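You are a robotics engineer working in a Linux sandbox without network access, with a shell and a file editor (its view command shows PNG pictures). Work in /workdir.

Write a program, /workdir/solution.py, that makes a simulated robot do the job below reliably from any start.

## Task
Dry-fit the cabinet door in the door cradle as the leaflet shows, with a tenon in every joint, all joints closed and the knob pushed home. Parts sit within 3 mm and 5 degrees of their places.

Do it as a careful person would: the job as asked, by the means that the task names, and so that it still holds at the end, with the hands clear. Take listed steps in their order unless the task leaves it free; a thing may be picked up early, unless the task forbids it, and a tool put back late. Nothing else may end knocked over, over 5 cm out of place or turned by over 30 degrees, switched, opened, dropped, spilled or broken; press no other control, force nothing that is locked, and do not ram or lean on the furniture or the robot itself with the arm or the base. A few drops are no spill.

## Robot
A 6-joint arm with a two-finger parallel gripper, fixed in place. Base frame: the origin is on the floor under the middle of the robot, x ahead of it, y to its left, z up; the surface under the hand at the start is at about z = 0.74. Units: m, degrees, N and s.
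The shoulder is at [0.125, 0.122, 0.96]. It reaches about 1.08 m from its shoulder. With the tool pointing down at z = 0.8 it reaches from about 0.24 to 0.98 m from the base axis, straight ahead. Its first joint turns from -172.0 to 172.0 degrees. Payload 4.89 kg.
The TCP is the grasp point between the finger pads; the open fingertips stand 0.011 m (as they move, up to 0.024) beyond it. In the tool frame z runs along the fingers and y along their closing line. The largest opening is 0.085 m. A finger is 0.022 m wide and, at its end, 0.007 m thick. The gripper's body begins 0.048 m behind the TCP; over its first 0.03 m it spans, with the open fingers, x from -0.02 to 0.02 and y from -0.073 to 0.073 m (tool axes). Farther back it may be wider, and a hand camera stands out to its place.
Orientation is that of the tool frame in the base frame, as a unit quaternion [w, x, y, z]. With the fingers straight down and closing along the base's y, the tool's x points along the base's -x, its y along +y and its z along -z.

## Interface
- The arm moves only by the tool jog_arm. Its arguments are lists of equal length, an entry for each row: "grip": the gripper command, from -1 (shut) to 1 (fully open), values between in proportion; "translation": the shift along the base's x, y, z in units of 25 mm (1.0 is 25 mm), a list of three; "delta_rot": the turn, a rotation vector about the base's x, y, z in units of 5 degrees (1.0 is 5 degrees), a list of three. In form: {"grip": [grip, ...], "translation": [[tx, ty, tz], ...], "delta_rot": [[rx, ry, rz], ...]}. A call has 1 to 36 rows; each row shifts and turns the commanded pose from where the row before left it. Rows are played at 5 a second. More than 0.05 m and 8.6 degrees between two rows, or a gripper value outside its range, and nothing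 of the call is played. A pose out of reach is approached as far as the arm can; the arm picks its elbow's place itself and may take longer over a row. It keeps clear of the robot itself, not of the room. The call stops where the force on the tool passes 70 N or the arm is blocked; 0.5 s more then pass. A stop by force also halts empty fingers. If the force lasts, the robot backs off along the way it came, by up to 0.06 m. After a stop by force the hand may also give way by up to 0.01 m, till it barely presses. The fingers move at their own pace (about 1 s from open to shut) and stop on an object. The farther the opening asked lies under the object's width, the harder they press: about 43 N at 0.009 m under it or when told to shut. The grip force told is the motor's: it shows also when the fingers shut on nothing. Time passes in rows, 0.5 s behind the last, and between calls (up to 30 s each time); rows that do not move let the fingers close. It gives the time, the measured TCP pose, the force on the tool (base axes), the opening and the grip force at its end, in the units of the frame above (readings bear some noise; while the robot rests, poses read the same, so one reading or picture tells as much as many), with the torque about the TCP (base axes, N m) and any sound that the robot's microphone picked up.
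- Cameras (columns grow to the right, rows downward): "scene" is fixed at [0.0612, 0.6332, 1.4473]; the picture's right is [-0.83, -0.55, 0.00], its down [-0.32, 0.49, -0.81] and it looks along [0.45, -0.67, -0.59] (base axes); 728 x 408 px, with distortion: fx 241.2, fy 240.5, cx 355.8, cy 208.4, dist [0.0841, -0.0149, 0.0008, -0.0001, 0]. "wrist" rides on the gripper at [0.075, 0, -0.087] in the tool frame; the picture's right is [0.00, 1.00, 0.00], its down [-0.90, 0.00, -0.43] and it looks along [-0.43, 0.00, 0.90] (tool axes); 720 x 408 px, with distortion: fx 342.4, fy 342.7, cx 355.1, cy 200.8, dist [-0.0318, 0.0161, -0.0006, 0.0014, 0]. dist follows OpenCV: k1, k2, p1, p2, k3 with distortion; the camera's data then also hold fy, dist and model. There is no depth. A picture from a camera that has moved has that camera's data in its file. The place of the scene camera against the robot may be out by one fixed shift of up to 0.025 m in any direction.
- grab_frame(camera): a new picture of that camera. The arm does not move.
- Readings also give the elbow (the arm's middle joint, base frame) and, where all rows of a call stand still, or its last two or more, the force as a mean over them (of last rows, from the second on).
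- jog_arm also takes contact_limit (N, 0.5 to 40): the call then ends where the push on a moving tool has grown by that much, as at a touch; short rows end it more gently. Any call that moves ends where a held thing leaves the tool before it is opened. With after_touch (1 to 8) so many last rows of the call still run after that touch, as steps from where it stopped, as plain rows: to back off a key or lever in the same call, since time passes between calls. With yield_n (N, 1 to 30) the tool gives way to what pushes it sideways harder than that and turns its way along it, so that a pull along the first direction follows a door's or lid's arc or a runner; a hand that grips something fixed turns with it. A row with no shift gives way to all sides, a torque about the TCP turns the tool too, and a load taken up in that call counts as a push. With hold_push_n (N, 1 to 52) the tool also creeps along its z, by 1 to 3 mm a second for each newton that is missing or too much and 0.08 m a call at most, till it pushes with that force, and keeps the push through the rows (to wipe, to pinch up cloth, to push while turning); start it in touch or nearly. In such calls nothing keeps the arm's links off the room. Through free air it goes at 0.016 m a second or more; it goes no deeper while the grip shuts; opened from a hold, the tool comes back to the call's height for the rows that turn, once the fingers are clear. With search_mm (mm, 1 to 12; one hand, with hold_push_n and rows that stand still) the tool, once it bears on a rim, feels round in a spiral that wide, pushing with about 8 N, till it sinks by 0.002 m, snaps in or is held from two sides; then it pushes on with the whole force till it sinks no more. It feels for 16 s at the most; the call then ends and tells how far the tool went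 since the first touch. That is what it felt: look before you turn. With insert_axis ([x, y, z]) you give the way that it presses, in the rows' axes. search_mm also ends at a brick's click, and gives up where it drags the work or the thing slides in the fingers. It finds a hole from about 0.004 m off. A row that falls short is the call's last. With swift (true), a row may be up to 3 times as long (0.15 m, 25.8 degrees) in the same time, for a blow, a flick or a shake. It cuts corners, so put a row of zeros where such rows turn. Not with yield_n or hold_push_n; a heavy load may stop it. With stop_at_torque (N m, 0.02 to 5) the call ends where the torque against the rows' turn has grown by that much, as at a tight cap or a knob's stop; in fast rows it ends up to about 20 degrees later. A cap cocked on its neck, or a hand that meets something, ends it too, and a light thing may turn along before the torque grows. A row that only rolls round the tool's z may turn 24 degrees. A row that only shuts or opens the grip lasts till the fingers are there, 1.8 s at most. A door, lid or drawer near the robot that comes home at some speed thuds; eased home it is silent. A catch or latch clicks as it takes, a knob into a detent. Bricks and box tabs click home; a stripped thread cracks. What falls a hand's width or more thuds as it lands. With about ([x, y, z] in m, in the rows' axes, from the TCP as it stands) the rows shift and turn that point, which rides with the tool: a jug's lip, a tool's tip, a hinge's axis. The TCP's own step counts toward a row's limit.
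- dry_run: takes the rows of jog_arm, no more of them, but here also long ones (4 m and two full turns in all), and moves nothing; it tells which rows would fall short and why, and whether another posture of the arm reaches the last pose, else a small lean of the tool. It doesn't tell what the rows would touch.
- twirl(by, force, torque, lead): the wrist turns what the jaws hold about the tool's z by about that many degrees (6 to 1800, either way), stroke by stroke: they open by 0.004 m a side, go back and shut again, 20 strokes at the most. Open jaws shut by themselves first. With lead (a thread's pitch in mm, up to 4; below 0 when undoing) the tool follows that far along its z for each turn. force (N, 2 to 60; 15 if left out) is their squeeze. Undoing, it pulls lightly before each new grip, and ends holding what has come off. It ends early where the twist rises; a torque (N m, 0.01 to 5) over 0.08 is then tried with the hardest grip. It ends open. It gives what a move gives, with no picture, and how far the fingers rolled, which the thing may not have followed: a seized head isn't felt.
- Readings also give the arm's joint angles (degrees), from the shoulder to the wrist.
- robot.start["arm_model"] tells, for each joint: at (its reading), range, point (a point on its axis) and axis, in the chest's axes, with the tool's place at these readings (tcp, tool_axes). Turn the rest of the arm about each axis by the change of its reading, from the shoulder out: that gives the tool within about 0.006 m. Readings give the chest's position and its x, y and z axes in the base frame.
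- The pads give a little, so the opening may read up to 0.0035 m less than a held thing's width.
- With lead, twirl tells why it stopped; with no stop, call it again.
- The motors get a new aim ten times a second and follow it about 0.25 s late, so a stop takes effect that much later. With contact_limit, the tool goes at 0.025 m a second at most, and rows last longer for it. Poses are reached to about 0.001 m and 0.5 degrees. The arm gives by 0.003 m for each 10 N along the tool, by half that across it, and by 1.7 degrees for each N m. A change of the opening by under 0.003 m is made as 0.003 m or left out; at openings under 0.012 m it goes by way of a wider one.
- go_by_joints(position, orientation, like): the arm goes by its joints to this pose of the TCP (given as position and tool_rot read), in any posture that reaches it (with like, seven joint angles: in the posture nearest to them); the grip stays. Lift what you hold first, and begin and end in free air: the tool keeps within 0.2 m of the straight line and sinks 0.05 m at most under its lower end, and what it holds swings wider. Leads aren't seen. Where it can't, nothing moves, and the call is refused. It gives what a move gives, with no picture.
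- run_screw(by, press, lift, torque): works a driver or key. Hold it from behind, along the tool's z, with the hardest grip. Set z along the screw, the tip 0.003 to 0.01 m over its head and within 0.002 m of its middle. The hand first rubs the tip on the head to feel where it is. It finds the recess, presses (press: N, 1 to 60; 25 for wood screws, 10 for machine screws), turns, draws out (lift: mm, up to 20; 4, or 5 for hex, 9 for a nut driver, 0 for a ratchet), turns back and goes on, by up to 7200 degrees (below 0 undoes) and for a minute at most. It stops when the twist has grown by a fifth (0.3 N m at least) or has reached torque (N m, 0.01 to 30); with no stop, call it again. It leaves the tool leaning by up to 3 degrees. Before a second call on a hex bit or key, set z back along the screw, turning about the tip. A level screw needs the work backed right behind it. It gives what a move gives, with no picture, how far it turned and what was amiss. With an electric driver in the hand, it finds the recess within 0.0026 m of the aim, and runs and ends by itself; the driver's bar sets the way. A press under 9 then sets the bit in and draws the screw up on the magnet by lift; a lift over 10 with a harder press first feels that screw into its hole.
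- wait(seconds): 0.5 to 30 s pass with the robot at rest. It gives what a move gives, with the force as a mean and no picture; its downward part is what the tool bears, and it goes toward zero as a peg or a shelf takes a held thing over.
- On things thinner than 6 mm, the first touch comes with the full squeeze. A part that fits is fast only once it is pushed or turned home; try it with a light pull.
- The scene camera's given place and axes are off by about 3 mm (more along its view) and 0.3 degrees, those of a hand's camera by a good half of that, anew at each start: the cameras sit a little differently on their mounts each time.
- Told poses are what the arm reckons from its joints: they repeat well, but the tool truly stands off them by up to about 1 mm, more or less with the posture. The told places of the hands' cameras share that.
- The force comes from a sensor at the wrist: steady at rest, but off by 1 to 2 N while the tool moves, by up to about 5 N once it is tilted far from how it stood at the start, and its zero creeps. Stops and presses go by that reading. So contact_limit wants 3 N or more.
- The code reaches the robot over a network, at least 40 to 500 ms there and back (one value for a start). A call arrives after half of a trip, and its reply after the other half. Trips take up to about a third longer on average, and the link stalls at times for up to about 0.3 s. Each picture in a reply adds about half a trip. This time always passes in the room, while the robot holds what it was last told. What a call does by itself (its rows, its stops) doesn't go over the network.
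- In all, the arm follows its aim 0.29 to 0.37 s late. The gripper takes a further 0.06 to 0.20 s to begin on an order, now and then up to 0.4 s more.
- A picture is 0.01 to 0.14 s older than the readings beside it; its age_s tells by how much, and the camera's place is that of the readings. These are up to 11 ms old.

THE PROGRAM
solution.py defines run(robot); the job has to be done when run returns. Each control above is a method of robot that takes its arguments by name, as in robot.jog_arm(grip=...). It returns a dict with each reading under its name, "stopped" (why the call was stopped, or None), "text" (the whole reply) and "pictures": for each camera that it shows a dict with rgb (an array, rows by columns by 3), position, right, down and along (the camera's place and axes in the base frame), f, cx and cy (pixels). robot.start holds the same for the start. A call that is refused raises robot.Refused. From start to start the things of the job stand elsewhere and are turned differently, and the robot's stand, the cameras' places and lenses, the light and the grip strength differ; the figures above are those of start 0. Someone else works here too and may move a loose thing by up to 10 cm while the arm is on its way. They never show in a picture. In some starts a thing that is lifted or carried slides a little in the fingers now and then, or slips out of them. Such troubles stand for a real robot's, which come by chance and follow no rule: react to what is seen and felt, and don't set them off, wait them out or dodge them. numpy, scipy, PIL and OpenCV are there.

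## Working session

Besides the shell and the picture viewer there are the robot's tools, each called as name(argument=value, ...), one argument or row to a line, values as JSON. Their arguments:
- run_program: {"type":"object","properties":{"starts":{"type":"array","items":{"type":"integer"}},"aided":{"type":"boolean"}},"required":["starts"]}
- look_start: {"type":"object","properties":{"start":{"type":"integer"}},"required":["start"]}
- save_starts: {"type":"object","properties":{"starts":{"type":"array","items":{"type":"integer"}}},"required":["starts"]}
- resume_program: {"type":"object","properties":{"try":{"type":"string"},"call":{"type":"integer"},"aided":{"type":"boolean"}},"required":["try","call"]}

Start 0 reads:
time_s: 0.0
position: [0.5928, -0.1331, 0.9917]
tool_rot: [0.0, 0.0, 1.0, 0.0]
wrist_force: [0.0, 0.0, 0.0]
ft_torque: [0.0, 0.0, 0.0]
grip_width: 0.0852
finger_force: 0.1
joint angles: [-28.2, 9.3, 0.0, 102.5, 111.8, 90.0, -28.1]
elbow: [0.124, -0.0261, 1.3789]
chest position: [-0.0002, -0.0001, 0.96]
chest axes: [[1.0, 0.0004, 0.0], [-0.0004, 1.0, 0.0], [0.0, 0.0, 1.0]]
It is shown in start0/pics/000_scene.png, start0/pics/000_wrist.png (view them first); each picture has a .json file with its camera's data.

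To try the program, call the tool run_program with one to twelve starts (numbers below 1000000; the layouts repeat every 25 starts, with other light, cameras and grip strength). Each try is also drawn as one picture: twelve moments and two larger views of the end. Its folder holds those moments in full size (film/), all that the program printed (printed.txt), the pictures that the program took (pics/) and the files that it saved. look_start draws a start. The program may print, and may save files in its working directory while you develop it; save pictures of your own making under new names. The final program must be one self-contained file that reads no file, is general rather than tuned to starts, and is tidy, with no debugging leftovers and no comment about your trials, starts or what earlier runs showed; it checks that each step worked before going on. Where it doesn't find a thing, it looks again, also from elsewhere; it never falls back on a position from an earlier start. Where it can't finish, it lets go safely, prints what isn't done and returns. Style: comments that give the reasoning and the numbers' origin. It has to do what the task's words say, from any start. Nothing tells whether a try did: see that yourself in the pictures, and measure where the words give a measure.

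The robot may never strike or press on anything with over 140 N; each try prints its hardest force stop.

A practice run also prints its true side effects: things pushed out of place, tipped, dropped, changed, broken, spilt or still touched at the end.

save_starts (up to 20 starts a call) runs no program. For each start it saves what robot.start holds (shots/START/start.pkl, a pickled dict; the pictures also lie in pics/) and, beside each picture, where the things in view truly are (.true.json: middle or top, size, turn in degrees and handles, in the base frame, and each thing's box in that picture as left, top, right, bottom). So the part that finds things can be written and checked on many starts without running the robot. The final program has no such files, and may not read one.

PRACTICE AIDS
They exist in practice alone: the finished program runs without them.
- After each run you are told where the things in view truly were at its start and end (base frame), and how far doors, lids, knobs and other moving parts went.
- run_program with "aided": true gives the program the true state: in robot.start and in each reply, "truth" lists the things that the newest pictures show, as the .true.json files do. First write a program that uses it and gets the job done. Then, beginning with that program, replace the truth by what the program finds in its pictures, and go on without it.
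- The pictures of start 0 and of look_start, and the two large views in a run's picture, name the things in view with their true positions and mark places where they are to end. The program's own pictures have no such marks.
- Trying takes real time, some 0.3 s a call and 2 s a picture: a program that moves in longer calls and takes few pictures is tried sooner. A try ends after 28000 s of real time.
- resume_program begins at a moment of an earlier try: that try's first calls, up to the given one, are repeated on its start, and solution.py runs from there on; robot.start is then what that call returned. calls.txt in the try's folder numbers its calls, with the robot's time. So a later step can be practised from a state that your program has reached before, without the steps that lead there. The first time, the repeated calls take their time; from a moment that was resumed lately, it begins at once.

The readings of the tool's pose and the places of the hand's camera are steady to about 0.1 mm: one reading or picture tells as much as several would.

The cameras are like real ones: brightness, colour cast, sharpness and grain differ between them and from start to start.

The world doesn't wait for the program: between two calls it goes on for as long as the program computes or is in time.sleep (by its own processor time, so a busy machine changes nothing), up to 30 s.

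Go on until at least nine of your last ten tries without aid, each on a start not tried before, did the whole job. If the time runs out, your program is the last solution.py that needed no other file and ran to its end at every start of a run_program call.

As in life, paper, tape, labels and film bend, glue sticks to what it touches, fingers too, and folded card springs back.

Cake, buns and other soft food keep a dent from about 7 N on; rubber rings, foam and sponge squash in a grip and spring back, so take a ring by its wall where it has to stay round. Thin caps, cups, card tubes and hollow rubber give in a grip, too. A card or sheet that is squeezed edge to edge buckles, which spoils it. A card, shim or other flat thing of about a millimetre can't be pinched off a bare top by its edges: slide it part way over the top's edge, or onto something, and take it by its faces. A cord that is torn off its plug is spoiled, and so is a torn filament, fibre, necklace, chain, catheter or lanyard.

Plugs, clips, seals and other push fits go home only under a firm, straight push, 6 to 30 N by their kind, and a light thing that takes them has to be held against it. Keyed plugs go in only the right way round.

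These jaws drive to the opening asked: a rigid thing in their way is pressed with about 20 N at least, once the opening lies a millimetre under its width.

```bash
cd /workdir; ls -laR . | head -50; cat start0/pics/*.json; nproc; free -g; python3 -c "import cv2, scipy, numpy; print(cv2.__version__, scipy.__version__, numpy.__version__)"
```

```text
.:
total 16
drwxr-xr-x  4 agent agent 4096 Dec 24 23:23 .
drwxr-xr-x 22 root  root  4096 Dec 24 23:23 ..
drwxr-xr-x  2 agent agent 4096 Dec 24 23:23 pics
drwxr-xr-x  3 agent agent 4096 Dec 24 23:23 start0

./pics:
total 8
drwxr-xr-x 2 agent agent 4096 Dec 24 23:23 .
drwxr-xr-x 4 agent agent 4096 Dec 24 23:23 ..

./start0:
total 12
drwxr-xr-x 3 agent agent 4096 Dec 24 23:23 .
drwxr-xr-x 4 agent agent 4096 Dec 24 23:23 ..
drwxr-xr-x 2 agent agent 4096 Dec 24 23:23 pics

./start0/pics:
total 908
drwxr-xr-x 2 agent agent   4096 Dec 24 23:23 .
drwxr-xr-x 3 agent agent   4096 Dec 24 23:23 ..
-rw-r--r-- 1 agent agent    278 Jan  1  1970 000_scene.json
-rw-r--r-- 1 agent agent 457714 Jan  1  1970 000_scene.png
-rw-r--r-- 1 agent agent    277 Jan  1  1970 000_wrist.json
-rw-r--r-- 1 agent agent 453856 Jan  1  1970 000_wrist.png
{"position": [0.0612, 0.6332, 1.4473], "right": [-0.8337, -0.5523, 0.0], "down": [-0.3248, 0.4903, -0.8088], "along": [0.4467, -0.6742, -0.5881], "f": 241.2, "cx": 355.8, "cy": 208.4, "fy": 240.5, "dist": [0.0841, -0.0149, 0.0008, -0.0001, 0], "model": "radial", "age_s": 0.027}{"position": [0.5174, -0.1328, 1.0796], "right": [-0.0007, 1.0, -0.0016], "down": [0.9022, 0.0013, 0.4314], "along": [0.4314, -0.0011, -0.9022], "f": 342.4, "cx": 355.1, "cy": 200.8, "fy": 342.7, "dist": [-0.0318, 0.0161, -0.0006, 0.0014, 0], "model": "radial", "age_s": 0.044}2
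               total        used        free      shared  buff/cache   available
Mem:               3           0           3           0           0           3
Swap:              0           0           0
4.12.0 1.16.1 2.3.5
```

View /workdir/start0/pics/000_scene.png

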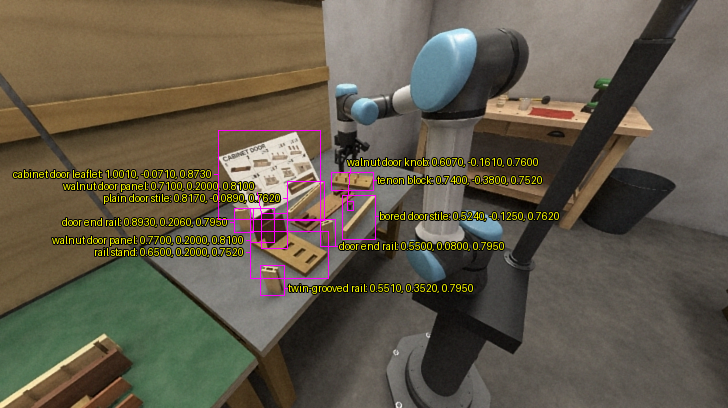

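View /workdir/start0/pics/000_wrist.png

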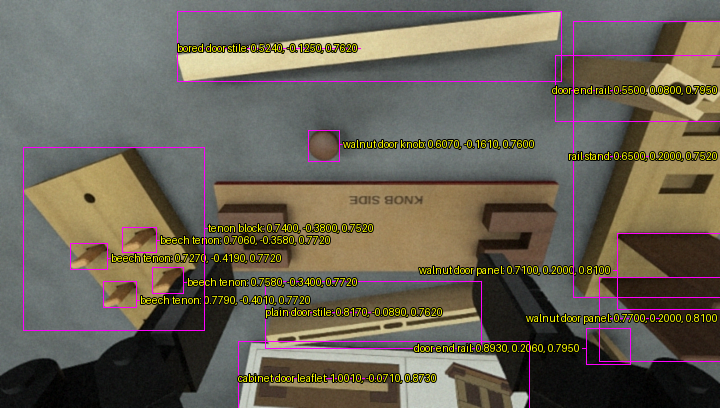

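save_starts(
  starts=[0,1,2,3,4,5,6,7,8,9,10,11],
)

```text
shots/0: start.pkl, pics/000_scene.true.json, pics/000_wrist.true.json
shots/1: start.pkl, pics/000_scene.true.json, pics/000_wrist.true.json
shots/2: start.pkl, pics/000_scene.true.json, pics/000_wrist.true.json
shots/3: start.pkl, pics/000_scene.true.json, pics/000_wrist.true.json
shots/4: start.pkl, pics/000_scene.true.json, pics/000_wrist.true.json
shots/5: start.pkl, pics/000_scene.true.json, pics/000_wrist.true.json
shots/6: start.pkl, pics/000_scene.true.json, pics/000_wrist.true.json
shots/7: start.pkl, pics/000_scene.true.json, pics/000_wrist.true.json
shots/8: start.pkl, pics/000_scene.true.json, pics/000_wrist.true.json
shots/9: start.pkl, pics/000_scene.true.json, pics/000_wrist.true.json
shots/10: start.pkl, pics/000_scene.true.json, pics/000_wrist.true.json
shots/11: start.pkl, pics/000_scene.true.json, pics/000_wrist.true.json
```

look_start(
  start=1,
)

```text
time_s: 0.0
position: [0.5902, -0.2456, 1.0255]
tool_rot: [0.0, -0.001, 1.0, -0.001]
wrist_force: [0.0, 0.0, 0.0]
ft_torque: [0.0, 0.0, 0.0]
grip_width: 0.085
finger_force: 0.1
joint angles: [-38.1, 12.4, 0.0, 93.5, 106.0, 90.0, -38.2]
elbow: [0.136, -0.0509, 1.3749]
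chest position: [0.0001, 0.0, 0.96]
chest axes: [[1.0, 0.0004, 0.0], [-0.0004, 1.0, 0.0], [0.0, 0.0, 1.0]]
pictures: runs/002_start1/pics/000_scene.png, runs/002_start1/pics/000_wrist.png
```

```bash
cd /workdir; cat shots/0/pics/000_scene.true.json; echo; cat shots/0/pics/000_wrist.true.json; echo; python3 -c "
import pickle
d=pickle.load(open('shots/0/start.pkl','rb'))
for k,v in d.items():
    if k!='pictures': print(k,v)
for k,v in d['pictures'].items():
    print(k,{a:b for a,b in v.items() if a!='rgb'})
"; ls -R shots/0 runs
```

```text
{"time_s": 0.0, "things": [{"name": "plain door stile", "centre": [0.817, -0.089, 0.762], "size": [0.3, 0.02, 0.045], "yaw": 100.0, "tilt": 0, "foot_top_z": [0.74, 0.785], "box": [287, 181, 324, 220]}, {"name": "bored door stile", "centre": [0.524, -0.125, 0.762], "size": [0.3, 0.02, 0.045], "yaw": 96.0, "tilt": 0, "foot_top_z": [0.74, 0.785], "box": [342, 195, 375, 239]}, {"name": "door end rail", "centre": [0.55, 0.08, 0.795], "size": [0.046, 0.02, 0.11], "yaw": 67.0, "tilt": 0, "foot_top_z": [0.74, 0.85], "box": [320, 219, 335, 246]}, {"name": "beech tenon", "centre": [0.706, -0.358, 0.772], "size": [0.022, 0.008, 0.04], "yaw": -71.0, "tilt": 0, "foot_top_z": [0.752, 0.792]}, {"name": "beech tenon", "centre": [0.779, -0.401, 0.772], "size": [0.022, 0.008, 0.04], "yaw": -71.0, "tilt": 0, "foot_top_z": [0.752, 0.792]}, {"name": "twin-grooved rail", "centre": [0.551, 0.352, 0.795], "size": [0.046, 0.02, 0.11], "yaw": -156.0, "tilt": 0, "foot_top_z": [0.74, 0.85], "box": [260, 265, 284, 295]}, {"name": "beech tenon", "centre": [0.727, -0.419, 0.772], "size": [0.022, 0.008, 0.04], "yaw": -71.0, "tilt": 0, "foot_top_z": [0.752, 0.792]}, {"name": "door end rail", "centre": [0.893, 0.206, 0.795], "size": [0.046, 0.02, 0.11], "yaw": -136.0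, "tilt": 0, "foot_top_z": [0.74, 0.85], "box": [234, 208, 253, 232]}, {"name": "beech tenon", "centre": [0.758, -0.34, 0.772], "size": [0.022, 0.008, 0.04], "yaw": -71.0, "tilt": 0, "foot_top_z": [0.752, 0.792]}, {"name": "walnut door panel", "centre": [0.71, 0.2, 0.81], "size": [0.095, 0.006, 0.124], "yaw": -90.0, "tilt": 0, "foot_top_z": [0.748, 0.872], "box": [261, 213, 287, 248]}, {"name": "walnut door panel", "centre": [0.77, 0.2, 0.81], "size": [0.095, 0.006, 0.124], "yaw": -90.0, "tilt": 0, "foot_top_z": [0.748, 0.872], "box": [250, 208, 274, 242]}, {"name": "walnut door knob", "centre": [0.607, -0.161, 0.76], "size": [0.028, 0.028, 0.04], "yaw": 156.0, "tilt": 0, "foot_top_z": [0.74, 0.78], "box": [347, 201, 353, 210]}, {"name": "tenon block", "centre": [0.74, -0.38, 0.752], "size": [0.12, 0.22, 0.024], "yaw": -71.0, "tilt": 0, "foot_top_z": [0.74, 0.764], "box": [331, 172, 373, 190]}, {"name": "rail stand", "centre": [0.65, 0.2, 0.752], "size": [0.12, 0.29, 0.024], "yaw": -90.0, "tilt": 0, "foot_top_z": [0.74, 0.764], "box": [250, 231, 328, 278]}, {"name": "cabinet door leaflet", "centre": [1.001, -0.071, 0.873], "size": [0.42, 0.193, 0.265], "yaw": -94.0, "tilt": 0, "foot_top_z": [0.74, 1.005], "box": [218, 130, 320, 219]}]}
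{"time_s": 0.0, "things": [{"name": "plain door stile", "centre": [0.817, -0.089, 0.762], "size": [0.3, 0.02, 0.045], "yaw": 100.0, "tilt": 0, "foot_top_z": [0.74, 0.785], "box": [265, 281, 481, 348]}, {"name": "bored door stile", "centre": [0.524, -0.125, 0.762], "size": [0.3, 0.02, 0.045], "yaw": 96.0, "tilt": 0, "foot_top_z": [0.74, 0.785], "box": [177, 11, 561, 81]}, {"name": "door end rail", "centre": [0.55, 0.08, 0.795], "size": [0.046, 0.02, 0.11], "yaw": 67.0, "tilt": 0, "foot_top_z": [0.74, 0.85], "box": [555, 55, 721, 121]}, {"name": "beech tenon", "centre": [0.706, -0.358, 0.772], "size": [0.022, 0.008, 0.04], "yaw": -71.0, "tilt": 0, "foot_top_z": [0.752, 0.792], "box": [122, 227, 156, 252]}, {"name": "beech tenon", "centre": [0.779, -0.401, 0.772], "size": [0.022, 0.008, 0.04], "yaw": -71.0, "tilt": 0, "foot_top_z": [0.752, 0.792], "box": [103, 281, 136, 307]}, {"name": "twin-grooved rail", "centre": [0.551, 0.352, 0.795], "size": [0.046, 0.02, 0.11], "yaw": -156.0, "tilt": 0, "foot_top_z": [0.74, 0.85]}, {"name": "beech tenon", "centre": [0.727, -0.419, 0.772], "size": [0.022, 0.008, 0.04], "yaw": -71.0, "tilt": 0, "foot_top_z": [0.752, 0.792], "box": [70, 243, 107, 269]}, {"name": "door end rail", "centre": [0.893, 0.206, 0.795], "size": [0.046, 0.02, 0.11], "yaw": -136.0, "tilt": 0, "foot_top_z": [0.74, 0.85], "box": [586, 328, 630, 364]}, {"name": "beech tenon", "centre": [0.758, -0.34, 0.772], "size": [0.022, 0.008, 0.04], "yaw": -71.0, "tilt": 0, "foot_top_z": [0.752, 0.792], "box": [152, 267, 183, 293]}, {"name": "walnut door panel", "centre": [0.71, 0.2, 0.81], "size": [0.095, 0.006, 0.124], "yaw": -90.0, "tilt": 0, "foot_top_z": [0.748, 0.872], "box": [617, 233, 723, 309]}, {"name": "walnut door panel", "centre": [0.77, 0.2, 0.81], "size": [0.095, 0.006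, 0.124], "yaw": -90.0, "tilt": 0, "foot_top_z": [0.748, 0.872], "box": [599, 277, 723, 361]}, {"name": "walnut door knob", "centre": [0.607, -0.161, 0.76], "size": [0.028, 0.028, 0.04], "yaw": 156.0, "tilt": 0, "foot_top_z": [0.74, 0.78], "box": [308, 130, 339, 161]}, {"name": "tenon block", "centre": [0.74, -0.38, 0.752], "size": [0.12, 0.22, 0.024], "yaw": -71.0, "tilt": 0, "foot_top_z": [0.74, 0.764], "box": [23, 147, 204, 330]}, {"name": "rail stand", "centre": [0.65, 0.2, 0.752], "size": [0.12, 0.29, 0.024], "yaw": -90.0, "tilt": 0, "foot_top_z": [0.74, 0.764], "box": [573, 21, 724, 297]}, {"name": "cabinet door leaflet", "centre": [1.001, -0.071, 0.873], "size": [0.42, 0.193, 0.265], "yaw": -94.0, "tilt": 0, "foot_top_z": [0.74, 1.005], "box": [238, 341, 529, 410]}]}
stopped None
text time_s: 0.0
position: [0.5928, -0.1331, 0.9917]
tool_rot: [0.0, 0.0, 1.0, 0.0]
wrist_force: [0.0, 0.0, 0.0]
ft_torque: [0.0, 0.0, 0.0]
grip_width: 0.0852
finger_force: 0.1
joint angles: [-28.2, 9.3, 0.0, 102.5, 111.8, 90.0, -28.1]
elbow: [0.124, -0.0261, 1.3789]
chest position: [-0.0002, -0.0001, 0.96]
chest axes: [[1.0, 0.0004, 0.0], [-0.0004, 1.0, 0.0], [0.0, 0.0, 1.0]]
time_s 0.0
position [0.5928, -0.1331, 0.9917]
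tool_rot [0.0, 0.0, 1.0, 0.0]
wrist_force [0.0, 0.0, 0.0]
ft_torque [0.0, 0.0, 0.0]
grip_width 0.0852
finger_force 0.1
joint angles [-28.2, 9.3, 0.0, 102.5, 111.8, 90.0, -28.1]
elbow [0.124, -0.0261, 1.3789]
chest position [-0.0002, -0.0001, 0.96]
chest axes [[1.0, 0.0004, 0.0], [-0.0004, 1.0, 0.0], [0.0, 0.0, 1.0]]
arm_model {'at': [-28.16, 9.28, 0.0, 102.55, 111.84, 90.01, -28.15], 'range': [[-170.0, 170.0], [-95.0, 112.0], [0.0, 0.0], [2.0, 164.0], [-66.0, 273.0], [-170.0, 170.0], [-175.0, 175.0]], 'point': [[0.06, 0.0, 0.0], [0.1251, 0.1217, 0.0], [0.1251, 0.1217, 0.0], [0.1237, -0.0262, 0.4194], [0.4445, -0.1979, 0.2737], [0.5045, -0.086, 0.2737], [0.5927, -0.1332, 0.1737]], 'axis': [[0.0, 0.0, 1.0], [0.472, 0.8816, 0.0], [0.0, 0.0, 0.0], [0.472, 0.8816, 0.0], [-0.472, -0.8816, 0.0], [-0.8816, 0.472, -0.0003], [0.0002, -0.0003, -1.0]], 'slides': [False, False, False, False, False, False, False], 'tcp': [0.5927, -0.1332, 0.0317], 'tool_axes': [[-1.0, 0.0002, -0.0002], [0.0002, 1.0, -0.0003], [0.0002, -0.0003, -1.0]]}
scene {'position': array([0.0612, 0.6332, 1.4473]), 'right': array([-0.8337, -0.5523,  0.    ]), 'down': array([-0.3248,  0.4903, -0.8088]), 'along': array([ 0.4467, -0.6742, -0.5881]), 'f': 241.2, 'cx': 355.8, 'cy': 208.4, 'fy': 240.5, 'dist': array([ 0.0841, -0.0149,  0.0008, -0.0001,  0.    ]), 'model': 'radial', 'age_s': 0.027}
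wrist {'position': array([ 0.5174, -0.1328,  1.0796]), 'right': array([-7.0e-04,  1.0e+00, -1.6e-03]), 'down': array([0.9022, 0.0013, 0.4314]), 'along': array([ 0.4314, -0.0011, -0.9022]), 'f': 342.4, 'cx': 355.1, 'cy': 200.8, 'fy': 342.7, 'dist': array([-0.0318,  0.0161, -0.0006,  0.0014,  0.    ]), 'model': 'radial', 'age_s': 0.044}
runs:
002_start1

runs/002_start1:
pics

runs/002_start1/pics:
000_scene.json
000_scene.png
000_wrist.json
000_wrist.png

shots/0:
pics
start.pkl

shots/0/pics:
000_scene.json
000_scene.png
000_scene.true.json
000_wrist.json
000_wrist.png
000_wrist.true.json
```

View /workdir/runs/002_start1/pics/000_scene.png

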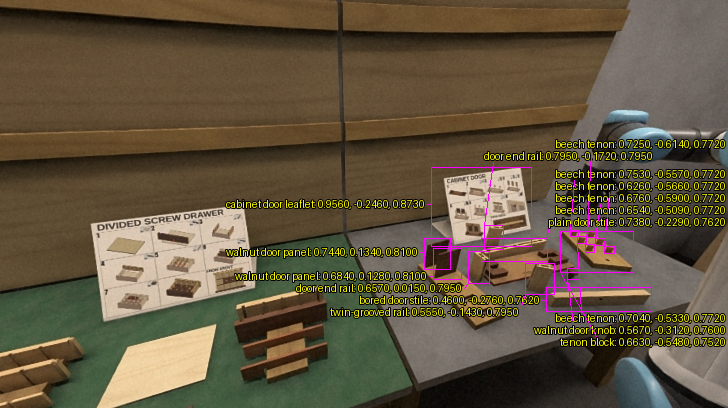

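View /workdir/runs/002_start1/pics/000_wrist.png

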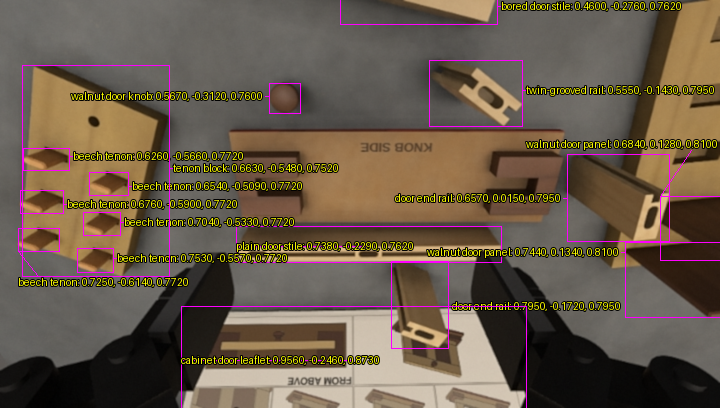

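```bash
cd /workdir; cat > summ.py <<'E'
import json,sys,pickle
for s in sys.argv[1:]:
    d=pickle.load(open(f'shots/{s}/start.pkl','rb'))
    print('== start',s,d['position'],d['arm_model']['point'][1],d['chest position'], 'scene',d['pictures']['scene']['position'], d['pictures']['scene']['f'], d['pictures']['wrist']['f'], d['pictures']['wrist']['rgb'].shape)
    seen=[]
    for c in ['scene','wrist']:
        for t in json.load(open(f'shots/{s}/pics/000_{c}.true.json'))['things']:
            key=(t['name'],tuple(t.get('centre',[])))
            if key in seen: continue
            seen.append(key)
            print('  ',t['name'],t.get('centre'),t.get('size'),t.get('yaw'),t.get('tilt'),t.get('foot_top_z'),{k:v for k,v in t.items() if k not in ['name','centre','size','yaw','tilt','foot_top_z','box']})
E
python3 summ.py 1 2 3 4 5 6 7 8 9 10 11
```

```text
== start 1 [0.5902, -0.2456, 1.0255] [0.1452, 0.1086, 0.0] [0.0001, 0.0, 0.96] scene [0.0711 0.6436 1.4501] 260.0 342.4 (408, 720, 3)
   plain door stile [0.738, -0.229, 0.762] [0.3, 0.02, 0.045] -90.0 0 [0.74, 0.785] {}
   bored door stile [0.46, -0.276, 0.762] [0.3, 0.02, 0.045] -102.0 0 [0.74, 0.785] {}
   door end rail [0.657, 0.015, 0.795] [0.046, 0.02, 0.11] -173.0 0 [0.74, 0.85] {}
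   beech tenon [0.654, -0.509, 0.772] [0.022, 0.008, 0.04] -116.0 0 [0.752, 0.792] {}
   beech tenon [0.676, -0.59, 0.772] [0.022, 0.008, 0.04] -116.0 0 [0.752, 0.792] {}
   twin-grooved rail [0.555, -0.143, 0.795] [0.046, 0.02, 0.11] -124.0 0 [0.74, 0.85] {}
   beech tenon [0.626, -0.566, 0.772] [0.022, 0.008, 0.04] -116.0 0 [0.752, 0.792] {}
   beech tenon [0.753, -0.557, 0.772] [0.022, 0.008, 0.04] -116.0 0 [0.752, 0.792] {}
   door end rail [0.795, -0.172, 0.795] [0.046, 0.02, 0.11] -115.0 0 [0.74, 0.85] {}
   beech tenon [0.704, -0.533, 0.772] [0.022, 0.008, 0.04] -116.0 0 [0.752, 0.792] {}
   beech tenon [0.725, -0.614, 0.772] [0.022, 0.008, 0.04] -116.0 0 [0.752, 0.792] {}
   walnut door panel [0.684, 0.128, 0.81] [0.095, 0.006, 0.124] -84.0 0 [0.748, 0.872] {}
   walnut door panel [0.744, 0.134, 0.81] [0.095, 0.006, 0.124] -84.0 0 [0.748, 0.872] {}
   walnut door knob [0.567, -0.312, 0.76] [0.028, 0.028, 0.04] 148.0 0 [0.74, 0.78] {}
   cabinet door leaflet [0.956, -0.246, 0.873] [0.42, 0.193, 0.265] -89.0 0 [0.74, 1.005] {}
   tenon block [0.663, -0.548, 0.752] [0.12, 0.22, 0.024] -116.0 0 [0.74, 0.764] {}
== start 2 [0.3442, -0.4092, 1.0081] [0.1904, 0.0453, 0.0] [0.0001, -0.0, 0.96] scene [ 0.3927 -0.6399  1.4404] 227.6 342.4 (408, 720, 3)
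   plain door stile [0.749, -0.058, 0.762] [0.3, 0.02, 0.045] -90.0 0 [0.74, 0.785] {}
   bored door stile [0.651, 0.016, 0.762] [0.3, 0.02, 0.045] 83.0 0 [0.74, 0.785] {}
   door end rail [0.74, 0.379, 0.795] [0.046, 0.02, 0.11] 167.0 0 [0.74, 0.85] {}
   beech tenon [0.817, -0.295, 0.772] [0.022, 0.008, 0.04] -112.0 0 [0.752, 0.792] {}
   beech tenon [0.845, -0.375, 0.772] [0.022, 0.008, 0.04] -112.0 0 [0.752, 0.792] {}
   twin-grooved rail [0.754, 0.152, 0.795] [0.046, 0.02, 0.11] 167.0 0 [0.74, 0.85] {}
   beech tenon [0.794, -0.355, 0.772] [0.022, 0.008, 0.04] -112.0 0 [0.752, 0.792] {}
   beech tenon [0.92, -0.336, 0.772] [0.022, 0.008, 0.04] -112.0 0 [0.752, 0.792] {}
   door end rail [0.617, 0.214, 0.795] [0.046, 0.02, 0.11] -20.0 0 [0.74, 0.85] {}
   beech tenon [0.868, -0.315, 0.772] [0.022, 0.008, 0.04] -112.0 0 [0.752, 0.792] {}
   beech tenon [0.896, -0.395, 0.772] [0.022, 0.008, 0.04] -112.0 0 [0.752, 0.792] {}
   walnut door panel [0.86, 0.25, 0.81] [0.095, 0.006, 0.124] -90.0 0 [0.748, 0.872] {}
   walnut door panel [0.92, 0.25, 0.81] [0.095, 0.006, 0.124] -90.0 0 [0.748, 0.872] {}
   walnut door knob [0.652, -0.285, 0.76] [0.028, 0.028, 0.04] 52.0 0 [0.74, 0.78] {}
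== start 3 [0.5584, 0.0544, 1.0069] [0.0822, 0.1362, 0.0] [-0.0001, 0.0001, 0.9599] scene [0.0606 0.4821 1.2882] 250.6 342.4 (408, 720, 3)
   plain door stile [0.785, -0.103, 0.762] [0.3, 0.02, 0.045] -86.0 0 [0.74, 0.785] {}
   bored door stile [0.642, -0.149, 0.762] [0.3, 0.02, 0.045] -91.0 0 [0.74, 0.785] {}
   door end rail [0.765, 0.369, 0.795] [0.046, 0.02, 0.11] -97.0 0 [0.74, 0.85] {}
   beech tenon [0.767, -0.369, 0.772] [0.022, 0.008, 0.04] -75.0 0 [0.752, 0.792] {}
   beech tenon [0.837, -0.417, 0.772] [0.022, 0.008, 0.04] -75.0 0 [0.752, 0.792] {}
   twin-grooved rail [0.971, 0.379, 0.795] [0.046, 0.02, 0.11] -109.0 0 [0.74, 0.85] {}
   beech tenon [0.873, -0.341, 0.772] [0.022, 0.008, 0.04] -75.0 0 [0.752, 0.792] {}
   door end rail [0.679, 0.068, 0.795] [0.046, 0.02, 0.11] -9.0 0 [0.74, 0.85] {}
   beech tenon [0.82, -0.355, 0.772] [0.022, 0.008, 0.04] -75.0 0 [0.752, 0.792] {}
   walnut door panel [0.869, 0.293, 0.81] [0.095, 0.006, 0.124] -83.0 0 [0.748, 0.872] {}
   walnut door panel [0.929, 0.301, 0.81] [0.095, 0.006, 0.124] -83.0 0 [0.748, 0.872] {}
   walnut door knob [0.723, -0.231, 0.76] [0.028, 0.028, 0.04] 120.0 0 [0.74, 0.78] {}
   rail stand [0.81, 0.286, 0.752] [0.12, 0.29, 0.024] -83.0 0 [0.74, 0.764] {}
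== start 4 [0.4527, -0.1159, 1.0943] [0.1402, 0.1123, 0.0] [-0.0001, 0.0001, 0.96] scene [0.0654 0.4913 1.4443] 296.8 342.4 (408, 720, 3)
   plain door stile [0.633, -0.087, 0.762] [0.3, 0.02, 0.045] 73.0 0 [0.74, 0.785] {}
   bored door stile [0.89, -0.211, 0.762] [0.3, 0.02, 0.045] -84.0 0 [0.74, 0.785] {}
   door end rail [0.631, 0.132, 0.795] [0.046, 0.02, 0.11] -78.0 0 [0.74, 0.85] {}
   beech tenon [0.657, -0.341, 0.772] [0.022, 0.008, 0.04] -85.0 0 [0.752, 0.792] {}
   beech tenon [0.718, -0.4, 0.772] [0.022, 0.008, 0.04] -85.0 0 [0.752, 0.792] {}
   twin-grooved rail [0.92, -0.018, 0.795] [0.046, 0.02, 0.11] 19.0 0 [0.74, 0.85] {}
   beech tenon [0.663, -0.405, 0.772] [0.022, 0.008, 0.04] -85.0 0 [0.752, 0.792] {}
   beech tenon [0.767, -0.331, 0.772] [0.022, 0.008, 0.04] -85.0 0 [0.752, 0.792] {}
   door end rail [0.536, 0.14, 0.795] [0.046, 0.02, 0.11] -3.0 0 [0.74, 0.85] {}
   beech tenon [0.712, -0.336, 0.772] [0.022, 0.008, 0.04] -85.0 0 [0.752, 0.792] {}
   beech tenon [0.773, -0.395, 0.772] [0.022, 0.008, 0.04] -85.0 0 [0.752, 0.792] {}
   walnut door panel [0.82, 0.263, 0.81] [0.095, 0.006, 0.124] -69.0 0 [0.748, 0.872] {}
   walnut door panel [0.876, 0.284, 0.81] [0.095, 0.006, 0.124] -69.0 0 [0.748, 0.872] {}
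   walnut door knob [0.877, -0.472, 0.76] [0.028, 0.028, 0.04] 149.0 0 [0.74, 0.78] {}
== start 5 [0.3857, -0.434, 1.0919] [0.1875, 0.0529, 0.0] [0.0001, -0.0, 0.96] scene [ 0.3982 -0.4859  1.4414] 242.7 342.4 (408, 720, 3)
   plain door stile [0.73, -0.157, 0.762] [0.3, 0.02, 0.045] -84.0 0 [0.74, 0.785] {}
   bored door stile [0.653, -0.15, 0.762] [0.3, 0.02, 0.045] -95.0 0 [0.74, 0.785] {}
   door end rail [0.655, 0.043, 0.795] [0.046, 0.02, 0.11] 129.0 0 [0.74, 0.85] {}
   beech tenon [0.858, -0.342, 0.772] [0.022, 0.008, 0.04] -83.0 0 [0.752, 0.792] {}
   beech tenon [0.921, -0.399, 0.772] [0.022, 0.008, 0.04] -83.0 0 [0.752, 0.792] {}
   twin-grooved rail [0.947, 0.061, 0.795] [0.046, 0.02, 0.11] -83.0 0 [0.74, 0.85] {}
   beech tenon [0.866, -0.406, 0.772] [0.022, 0.008, 0.04] -83.0 0 [0.752, 0.792] {}
   beech tenon [0.967, -0.328, 0.772] [0.022, 0.008, 0.04] -83.0 0 [0.752, 0.792] {}
   door end rail [0.762, 0.11, 0.795] [0.046, 0.02, 0.11] 25.0 0 [0.74, 0.85] {}
   beech tenon [0.913, -0.335, 0.772] [0.022, 0.008, 0.04] -83.0 0 [0.752, 0.792] {}
   beech tenon [0.975, -0.392, 0.772] [0.022, 0.008, 0.04] -83.0 0 [0.752, 0.792] {}
   walnut door panel [0.895, 0.174, 0.81] [0.095, 0.006, 0.124] -99.0 0 [0.748, 0.872] {}
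   walnut door panel [0.954, 0.165, 0.81] [0.095, 0.006, 0.124] -99.0 0 [0.748, 0.872] {}
   walnut door knob [0.662, -0.374, 0.76] [0.028, 0.028, 0.04] 123.0 0 [0.74, 0.78] {}
== start 6 [0.4695, -0.0686, 0.9894] [0.1255, 0.1215, 0.0] [-0.0, 0.0001, 0.9601] scene [ 0.2257 -0.631   1.2868] 249.4 342.4 (408, 720, 3)
   plain door stile [0.654, 0.028, 0.762] [0.3, 0.02, 0.045] -94.0 0 [0.74, 0.785] {}
   bored door stile [0.534, -0.025, 0.762] [0.3, 0.02, 0.045] -88.0 0 [0.74, 0.785] {}
   door end rail [0.53, 0.316, 0.795] [0.046, 0.02, 0.11] 177.0 0 [0.74, 0.85] {}
   beech tenon [0.796, -0.283, 0.772] [0.022, 0.008, 0.04] -95.0 0 [0.752, 0.792] {}
   beech tenon [0.845, -0.352, 0.772] [0.022, 0.008, 0.04] -95.0 0 [0.752, 0.792] {}
   twin-grooved rail [0.861, 0.133, 0.795] [0.046, 0.02, 0.11] -148.0 0 [0.74, 0.85] {}
   beech tenon [0.79, -0.347, 0.772] [0.022, 0.008, 0.04] -95.0 0 [0.752, 0.792] {}
   beech tenon [0.906, -0.294, 0.772] [0.022, 0.008, 0.04] -95.0 0 [0.752, 0.792] {}
   door end rail [0.907, 0.283, 0.795] [0.046, 0.02, 0.11] 54.0 0 [0.74, 0.85] {}
   beech tenon [0.851, -0.289, 0.772] [0.022, 0.008, 0.04] -95.0 0 [0.752, 0.792] {}
   beech tenon [0.9, -0.358, 0.772] [0.022, 0.008, 0.04] -95.0 0 [0.752, 0.792] {}
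   walnut door panel [0.76, 0.3, 0.81] [0.095, 0.006, 0.124] -90.0 0 [0.748, 0.872] {}
   walnut door panel [0.82, 0.3, 0.81] [0.095, 0.006, 0.124] -90.0 0 [0.748, 0.872] {}
   walnut door knob [0.636, -0.343, 0.76] [0.028, 0.028, 0.04] 137.0 0 [0.74, 0.78] {}
== start 7 [0.5642, -0.2055, 1.0672] [0.1419, 0.111, 0.0] [-0.0002, -0.0, 0.9599] scene [0.2244 0.6291 1.2891] 298.3 342.4 (408, 720, 3)
   plain door stile [0.539, -0.039, 0.762] [0.3, 0.02, 0.045] -101.0 0 [0.74, 0.785] {}
   bored door stile [0.45, -0.214, 0.762] [0.3, 0.02, 0.045] -97.0 0 [0.74, 0.785] {}
   door end rail [0.44, 0.17, 0.795] [0.046, 0.02, 0.11] -128.0 0 [0.74, 0.85] {}
   beech tenon [0.59, -0.414, 0.772] [0.022, 0.008, 0.04] -54.0 0 [0.752, 0.792] {}
   beech tenon [0.672, -0.433, 0.772] [0.022, 0.008, 0.04] -54.0 0 [0.752, 0.792] {}
   twin-grooved rail [0.524, 0.364, 0.795] [0.046, 0.02, 0.11] -92.0 0 [0.74, 0.85] {}
   beech tenon [0.628, -0.465, 0.772] [0.022, 0.008, 0.04] -54.0 0 [0.752, 0.792] {}
   beech tenon [0.679, -0.349, 0.772] [0.022, 0.008, 0.04] -54.0 0 [0.752, 0.792] {}
   door end rail [0.726, 0.105, 0.795] [0.046, 0.02, 0.11] 137.0 0 [0.74, 0.85] {}
   beech tenon [0.635, -0.381, 0.772] [0.022, 0.008, 0.04] -54.0 0 [0.752, 0.792] {}
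   beech tenon [0.717, -0.401, 0.772] [0.022, 0.008, 0.04] -54.0 0 [0.752, 0.792] {}
   walnut door panel [0.735, 0.246, 0.81] [0.095, 0.006, 0.124] -94.0 0 [0.748, 0.872] {}
   walnut door panel [0.795, 0.242, 0.81] [0.095, 0.006, 0.124] -94.0 0 [0.748, 0.872] {}
   walnut door knob [0.651, -0.07, 0.772] [0.028, 0.028, 0.04] 33.0 0 [0.752, 0.792] {}
   tenon block [0.629, -0.425, 0.752] [0.12, 0.22, 0.024] -54.0 0 [0.74, 0.764] {}
== start 8 [0.3492, -0.311, 1.0505] [0.1856, 0.0572, 0.0] [0.0001, -0.0001, 0.9599] scene [0.4031 0.6321 1.4448] 290.7 342.4 (408, 720, 3)
   plain door stile [0.698, -0.006, 0.762] [0.3, 0.02, 0.045] 101.0 0 [0.74, 0.785] {}
   bored door stile [0.605, -0.127, 0.762] [0.3, 0.02, 0.045] -85.0 0 [0.74, 0.785] {}
   door end rail [0.641, 0.172, 0.795] [0.046, 0.02, 0.11] -174.0 0 [0.74, 0.85] {}
   beech tenon [0.79, -0.305, 0.772] [0.022, 0.008, 0.04] -104.0 0 [0.752, 0.792] {}
   beech tenon [0.829, -0.38, 0.772] [0.022, 0.008, 0.04] -104.0 0 [0.752, 0.792] {}
   twin-grooved rail [0.602, 0.114, 0.795] [0.046, 0.02, 0.11] -59.0 0 [0.74, 0.85] {}
   beech tenon [0.775, -0.367, 0.772] [0.022, 0.008, 0.04] -104.0 0 [0.752, 0.792] {}
   beech tenon [0.897, -0.331, 0.772] [0.022, 0.008, 0.04] -104.0 0 [0.752, 0.792] {}
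   door end rail [0.937, 0.105, 0.795] [0.046, 0.02, 0.11] 49.0 0 [0.74, 0.85] {}
   beech tenon [0.844, -0.318, 0.772] [0.022, 0.008, 0.04] -104.0 0 [0.752, 0.792] {}
   beech tenon [0.882, -0.393, 0.772] [0.022, 0.008, 0.04] -104.0 0 [0.752, 0.792] {}
   walnut door panel [0.848, 0.3, 0.81] [0.095, 0.006, 0.124] -90.0 0 [0.748, 0.872] {}
   walnut door panel [0.908, 0.3, 0.81] [0.095, 0.006, 0.124] -90.0 0 [0.748, 0.872] {}
   walnut door knob [0.788, -0.513, 0.76] [0.028, 0.028, 0.04] -23.0 0 [0.74, 0.78] {}
== start 9 [0.498, 0.3548, 1.0538] [0.0012, 0.1249, 0.0] [0.0, 0.0001, 0.96] scene [ 0.4194 -0.6394  1.4503] 225.8 342.4 (408, 720, 3)
   plain door stile [0.559, -0.024, 0.762] [0.3, 0.02, 0.045] 76.0 0 [0.74, 0.785] {}
   bored door stile [0.469, 0.054, 0.762] [0.3, 0.02, 0.045] -88.0 0 [0.74, 0.785] {}
   door end rail [0.604, 0.178, 0.795] [0.046, 0.02, 0.11] 135.0 0 [0.74, 0.85] {}
   beech tenon [0.711, -0.325, 0.772] [0.022, 0.008, 0.04] -75.0 0 [0.752, 0.792] {}
   beech tenon [0.781, -0.373, 0.772] [0.022, 0.008, 0.04] -75.0 0 [0.752, 0.792] {}
   twin-grooved rail [0.848, 0.241, 0.795] [0.046, 0.02, 0.11] 14.0 0 [0.74, 0.85] {}
   beech tenon [0.728, -0.387, 0.772] [0.022, 0.008, 0.04] -75.0 0 [0.752, 0.792] {}
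   beech tenon [0.817, -0.297, 0.772] [0.022, 0.008, 0.04] -75.0 0 [0.752, 0.792] {}
   door end rail [0.559, 0.399, 0.795] [0.046, 0.02, 0.11] 108.0 0 [0.74, 0.85] {}
   beech tenon [0.764, -0.311, 0.772] [0.022, 0.008, 0.04] -75.0 0 [0.752, 0.792] {}
   beech tenon [0.834, -0.358, 0.772] [0.022, 0.008, 0.04] -75.0 0 [0.752, 0.792] {}
   walnut door panel [0.71, 0.3, 0.81] [0.095, 0.006, 0.124] -90.0 0 [0.748, 0.872] {}
   walnut door panel [0.77, 0.3, 0.81] [0.095, 0.006, 0.124] -90.0 0 [0.748, 0.872] {}
   walnut door knob [0.821, -0.086, 0.76] [0.028, 0.028, 0.04] -123.0 0 [0.74, 0.78] {}
   rail stand [0.65, 0.3, 0.752] [0.12, 0.29, 0.024] -90.0 0 [0.74, 0.764] {}
== start 10 [0.5702, 0.0559, 1.0673] [0.0814, 0.1363, 0.0] [0.0001, -0.0001, 0.9602] scene [ 0.4155 -0.492   1.4441] 273.2 342.4 (408, 720, 3)
   plain door stile [0.627, -0.124, 0.762] [0.3, 0.02, 0.045] -92.0 0 [0.74, 0.785] {}
   bored door stile [0.519, -0.108, 0.762] [0.3, 0.02, 0.045] 91.0 0 [0.74, 0.785] {}
   door end rail [0.573, -0.062, 0.795] [0.046, 0.02, 0.11] -73.0 0 [0.74, 0.85] {}
   beech tenon [0.662, -0.387, 0.772] [0.022, 0.008, 0.04] -88.0 0 [0.752, 0.792] {}
   beech tenon [0.72, -0.448, 0.772] [0.022, 0.008, 0.04] -88.0 0 [0.752, 0.792] {}
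   twin-grooved rail [0.978, 0.089, 0.795] [0.046, 0.02, 0.11] 22.0 0 [0.74, 0.85] {}
   beech tenon [0.665, -0.45, 0.772] [0.022, 0.008, 0.04] -88.0 0 [0.752, 0.792] {}
   beech tenon [0.772, -0.382, 0.772] [0.022, 0.008, 0.04] -88.0 0 [0.752, 0.792] {}
   door end rail [0.875, 0.001, 0.795] [0.046, 0.02, 0.11] 27.0 0 [0.74, 0.85] {}
   beech tenon [0.717, -0.384, 0.772] [0.022, 0.008, 0.04] -88.0 0 [0.752, 0.792] {}
   beech tenon [0.774, -0.446, 0.772] [0.022, 0.008, 0.04] -88.0 0 [0.752, 0.792] {}
   walnut door panel [0.768, 0.177, 0.81] [0.095, 0.006, 0.124] -94.0 0 [0.748, 0.872] {}
   walnut door panel [0.828, 0.173, 0.81] [0.095, 0.006, 0.124] -94.0 0 [0.748, 0.872] {}
   walnut door knob [0.688, -0.191, 0.76] [0.028, 0.028, 0.04] -64.0 0 [0.74, 0.78] {}
   rail stand [0.708, 0.181, 0.752] [0.12, 0.29, 0.024] -94.0 0 [0.74, 0.764] {}
== start 11 [0.4569, 0.2485, 1.0342] [0.0233, 0.133, 0.0] [-0.0002, 0.0, 0.9599] scene [ 0.407  -0.6321  1.4461] 306.9 342.4 (408, 720, 3)
   plain door stile [0.681, -0.075, 0.762] [0.3, 0.02, 0.045] -101.0 0 [0.74, 0.785] {}
   bored door stile [0.604, -0.208, 0.762] [0.3, 0.02, 0.045] -93.0 0 [0.74, 0.785] {}
   door end rail [0.84, 0.405, 0.795] [0.046, 0.02, 0.11] 92.0 0 [0.74, 0.85] {}
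   beech tenon [0.725, -0.268, 0.772] [0.022, 0.008, 0.04] -90.0 0 [0.752, 0.792] {}
   beech tenon [0.78, -0.332, 0.772] [0.022, 0.008, 0.04] -90.0 0 [0.752, 0.792] {}
   twin-grooved rail [0.917, 0.01, 0.795] [0.046, 0.02, 0.11] 27.0 0 [0.74, 0.85] {}
   beech tenon [0.725, -0.332, 0.772] [0.022, 0.008, 0.04] -90.0 0 [0.752, 0.792] {}
   beech tenon [0.835, -0.268, 0.772] [0.022, 0.008, 0.04] -90.0 0 [0.752, 0.792] {}
   door end rail [0.959, 0.116, 0.795] [0.046, 0.02, 0.11] -126.0 0 [0.74, 0.85] {}
   beech tenon [0.78, -0.268, 0.772] [0.022, 0.008, 0.04] -90.0 0 [0.752, 0.792] {}
   beech tenon [0.835, -0.332, 0.772] [0.022, 0.008, 0.04] -90.0 0 [0.752, 0.792] {}
   walnut door panel [0.854, 0.259, 0.81] [0.095, 0.006, 0.124] -96.0 0 [0.748, 0.872] {}
   walnut door panel [0.914, 0.253, 0.81] [0.095, 0.006, 0.124] -96.0 0 [0.748, 0.872] {}
   walnut door knob [0.718, -0.425, 0.76] [0.028, 0.028, 0.04] 121.0 0 [0.74, 0.78] {}
   rail stand [0.794, 0.266, 0.752] [0.12, 0.29, 0.024] -96.0 0 [0.74, 0.764] {}
```

```bash
cd /workdir; cat > lib0.py <<'E'
import numpy as np, cv2, json, pickle
from scipy.spatial.transform import Rotation as Rot
DOWN = np.array([[-1,0,0],[0,1,0],[0,0,-1.]])
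def Rz(a): return Rot.from_euler('z',a,degrees=True).as_matrix()
def Ry(a): return Rot.from_euler('y',a,degrees=True).as_matrix()
def Rx(a): return Rot.from_euler('x',a,degrees=True).as_matrix()
def q2R(q): return Rot.from_quat([q[1],q[2],q[3],q[0]]).as_matrix()
class Arm:
    def __init__(s,robot):
        s.r=robot; s.last=robot.start; s.p=np.array(robot.start['position']); s.R=q2R(robot.start['tool_rot']); s.g=1.0
    def move(s,p=None,R=None,g=None,step=0.04,rstep=7,**kw):
        p=s.p if p is None else np.array(p,float); R=s.R if R is None else R; g=s.g if g is None else g
        d=p-s.p; rv=Rot.from_matrix(R@s.R.T).as_rotvec(degrees=True)
        n=int(max(1,np.ceil(np.linalg.norm(d)/step),np.ceil(np.linalg.norm(rv)/rstep)))
        k=n
        while k>0:
            m=min(k,36); k-=m
            s.last=s.r.jog_arm(grip=[g]*m,translation=[list(d/n/0.025)]*m,delta_rot=[list(rv/n/5)]*m,**kw)
        s.p,s.R,s.g=p,R,g
        print(s.last['text'].replace('\n',' | '))
        return s.last
    def cam_to(s,c,R):
        s.move(np.array(c)-R@np.array([0.075,0,-0.087]),R)
    def shot(s,cam='wrist'):
        return s.r.grab_frame(camera=cam)['pictures'][cam]
E
cat > solution.py <<'E'
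exec(open('/workdir/lib0.py').read())
def run(robot):
    a=Arm(robot)
    print(robot.start.get('truth'))
    a.move([0.6,-0.07,1.1])
    R=Ry(-25)@DOWN
    a.cam_to([0.70,-0.06,1.12],R); a.shot()
    R=Ry(-35)@DOWN
    a.cam_to([0.78,-0.06,1.06],R); a.shot()
    a.cam_to([0.80,-0.16,1.06],R); a.shot()
    a.cam_to([0.80,0.04,1.06],R); a.shot()
E
cat lib0.py > t.py; tail -n +2 solution.py >> t.py; mv t.py solution.py
```

```text
(no output)
```

run_program(
  starts=[0],
  aided=true,
)

```text
start 0: the program ran to its end; ended at 12 s after 9 calls; force stops 0; side effects: none; picture: runs/003_start0/film.png
truly, at the start (base frame, m): plain door stile middle [0.817, -0.089, 0.762], turned 100.0 degrees; bored door stile middle [0.524, -0.125, 0.762], turned 96.0 degrees; door end rail middle [0.55, 0.08, 0.795], turned 67.0 degrees; beech tenon middle [0.706, -0.358, 0.772], turned -71.0 degrees; beech tenon middle [0.779, -0.401, 0.772], turned -71.0 degrees; twin-grooved rail middle [0.551, 0.352, 0.795], turned -156.0 degrees; beech tenon middle [0.727, -0.419, 0.772], turned -71.0 degrees; door end rail middle [0.893, 0.206, 0.795], turned -136.0 degrees; beech tenon middle [0.758, -0.34, 0.772], turned -71.0 degrees; walnut door panel middle [0.71, 0.2, 0.81], turned -90.0 degrees; walnut door panel middle [0.77, 0.2, 0.81], turned -90.0 degrees; walnut door knob middle [0.607, -0.161, 0.76], turned 156.0 degrees; tenon block middle [0.74, -0.38, 0.752], turned -71.0 degrees; rail stand middle [0.65, 0.2, 0.752], turned -90.0 degrees; cabinet door leaflet middle [1.001, -0.071, 0.873], turned -94.0 degrees
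truly, at the end (base frame, m): plain door stile middle [0.817, -0.089, 0.762], turned 100.0 degrees; bored door stile middle [0.524, -0.125, 0.762], turned 96.0 degrees; door end rail middle [0.55, 0.08, 0.795], turned 67.0 degrees; twin-grooved rail middle [0.551, 0.352, 0.795], turned -156.0 degrees; door end rail middle [0.893, 0.206, 0.795], turned -136.0 degrees; walnut door panel middle [0.71, 0.2, 0.81], turned -90.0 degrees; walnut door panel middle [0.77, 0.2, 0.81], turned -90.0 degrees; walnut door knob middle [0.607, -0.161, 0.76], turned 156.0 degrees; cabinet door leaflet middle [1.001, -0.071, 0.873], turned -94.0 degrees; rail stand middle [0.65, 0.2, 0.752], turned -90.0 degrees
 -90.0, 'tilt': 0, 'foot_top_z': [0.74, 0.764]}, {'name': 'cabinet door leaflet', 'centre': [1.001, -0.071, 0.873], 'size': [0.42, 0.193, 0.265], 'yaw': -94.0, 'tilt': 0, 'foot_top_z': [0.74, 1.005]}]
time_s: 1.7 | position: [0.5997, -0.0696, 1.1004] | tool_rot: [0.001, 0.0, 1.0, -0.001] | wrist_force: [-0.2, -0.1, 0.0] | ft_torque: [0.01, -0.03, 0.02] | grip_width: 0.0852 | finger_force: 0.1 | joint angles: [-21.6, 5.0, 0.0, 91.0, 96.1, 90.1, -21.6] | elbow: [0.0969, -0.007, 1.3831] | joints allow a turn about the tool's z of: [190.0, -150.0] | chest position: [-0.0002, -0.0001, 0.96] | chest axes: [[1.0, 0.0, 0.0], [0.0, 1.0, 0.0], [0.0, 0.0, 1.0]]
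time_s: 3.9 | position: [0.8047, -0.0599, 1.0732] | tool_rot: [0.214, 0.001, 0.977, 0.0] | wrist_force: [0.3, 0.8, -0.1] | ft_torque: [-0.1, 0.03, -0.04] | grip_width: 0.0852 | finger_force: 0.1 | joint angles: [-17.3, 22.3, 0.0, 82.4, 128.5, 82.9, -15.7] | elbow: [0.2159, -0.041, 1.3529] | joints allow a turn about the tool's z of: [190.0, -160.0] | chest position: [-0.0001, -0.0001, 0.96] | chest axes: [[1.0, 0.0, 0.0], [0.0, 1.0, 0.0], [0.0, 0.0, 1.0]]
time_s: 6.2 | position: [0.8912, -0.0594, 1.0322] | tool_rot: [0.301, 0.001, 0.954, 0.0] | wrist_force: [0.7, 0.7, 0.4] | ft_torque: [-0.05, 0.12, -0.05] | grip_width: 0.0852 | finger_force: 0.1 | joint angles: [-16.0, 33.3, 0.0, 77.8, 145.0, 81.0, -13.1] | elbow: [0.286, -0.0571, 1.315] | joints allow a turn about the tool's z of: [180.0, -160.0] | chest position: [-0.0002, -0.0001, 0.96] | chest axes: [[1.0, 0.0, 0.0], [0.0, 1.0, 0.0], [0.0, 0.0, 1.0]]
time_s: 8.4 | position: [0.9109, -0.16, 1.032] | tool_rot: [0.3, 0.001, 0.954, 0.0] | wrist_force: [0.6, 1.0, 0.4] | ft_torque: [-0.1, 0.12, -0.1] | grip_width: 0.0852 | finger_force: 0.0 | joint angles: [-23.2, 37.7, 0.0, 70.0, 140.5, 76.9, -19.3] | elbow: [0.302, -0.096, 1.296] | joints allow a turn about the tool's z of: [190.0, -150.0] | chest position: [-0.0002, -0.0002, 0.96] | chest axes: [[1.0, -0.0001, 0.0], [0.0001, 1.0, 0.0], [0.0, 0.0, 1.0]]
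time_s: 11.0 | position: [0.9112, 0.0402, 1.032] | tool_rot: [0.301, 0.001, 0.954, -0.001] | wrist_force: [0.9, 1.0, 0.3] | ft_torque: [-0.08, 0.12, -0.09] | grip_width: 0.0852 | finger_force: 0.1 | joint angles: [-7.5, 35.9, 0.0, 73.6, 144.3, 85.8, -6.1] | elbow: [0.3078, -0.0261, 1.304] | joints allow a turn about the tool's z of: [180.0, -160.0] | chest position: [-0.0002, -0.0, 0.96] | chest axes: [[1.0, 0.0001, 0.0], [-0.0001, 1.0, 0.0], [0.0, 0.0, 1.0]]
```

```bash
cd /workdir; ls -R runs/003_start0; python3 -c "
import cv2,glob
fs=sorted(glob.glob('runs/003_start0/pics/*wrist.png'))
print(fs)
for i,f in enumerate(fs[-3:]):
    im=cv2.imread(f)[::-1,::-1]
    cv2.imwrite(f'/tmp/l{i}.png',cv2.resize(im,None,fx=2.2,fy=2.2,interpolation=cv2.INTER_CUBIC))
"
```

```text
runs/003_start0:
calls.txt
film
film.png
pics
printed.txt
solution.py

runs/003_start0/film:
00_0s.png
01_0s.png
02_6s.png
03_6s.png
04_6s.png
05_6s.png
06_11s.png
07_11s.png
08_11s.png
09_11s.png
10_12s.png
11_12s.png

runs/003_start0/pics:
000_scene.json
000_scene.png
000_wrist.json
000_wrist.png
003_wrist.json
003_wrist.png
006_wrist.json
006_wrist.png
008_wrist.json
008_wrist.png
010_wrist.json
010_wrist.png
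['runs/003_start0/pics/000_wrist.png', 'runs/003_start0/pics/003_wrist.png', 'runs/003_start0/pics/006_wrist.png', 'runs/003_start0/pics/008_wrist.png', 'runs/003_start0/pics/010_wrist.png']
```

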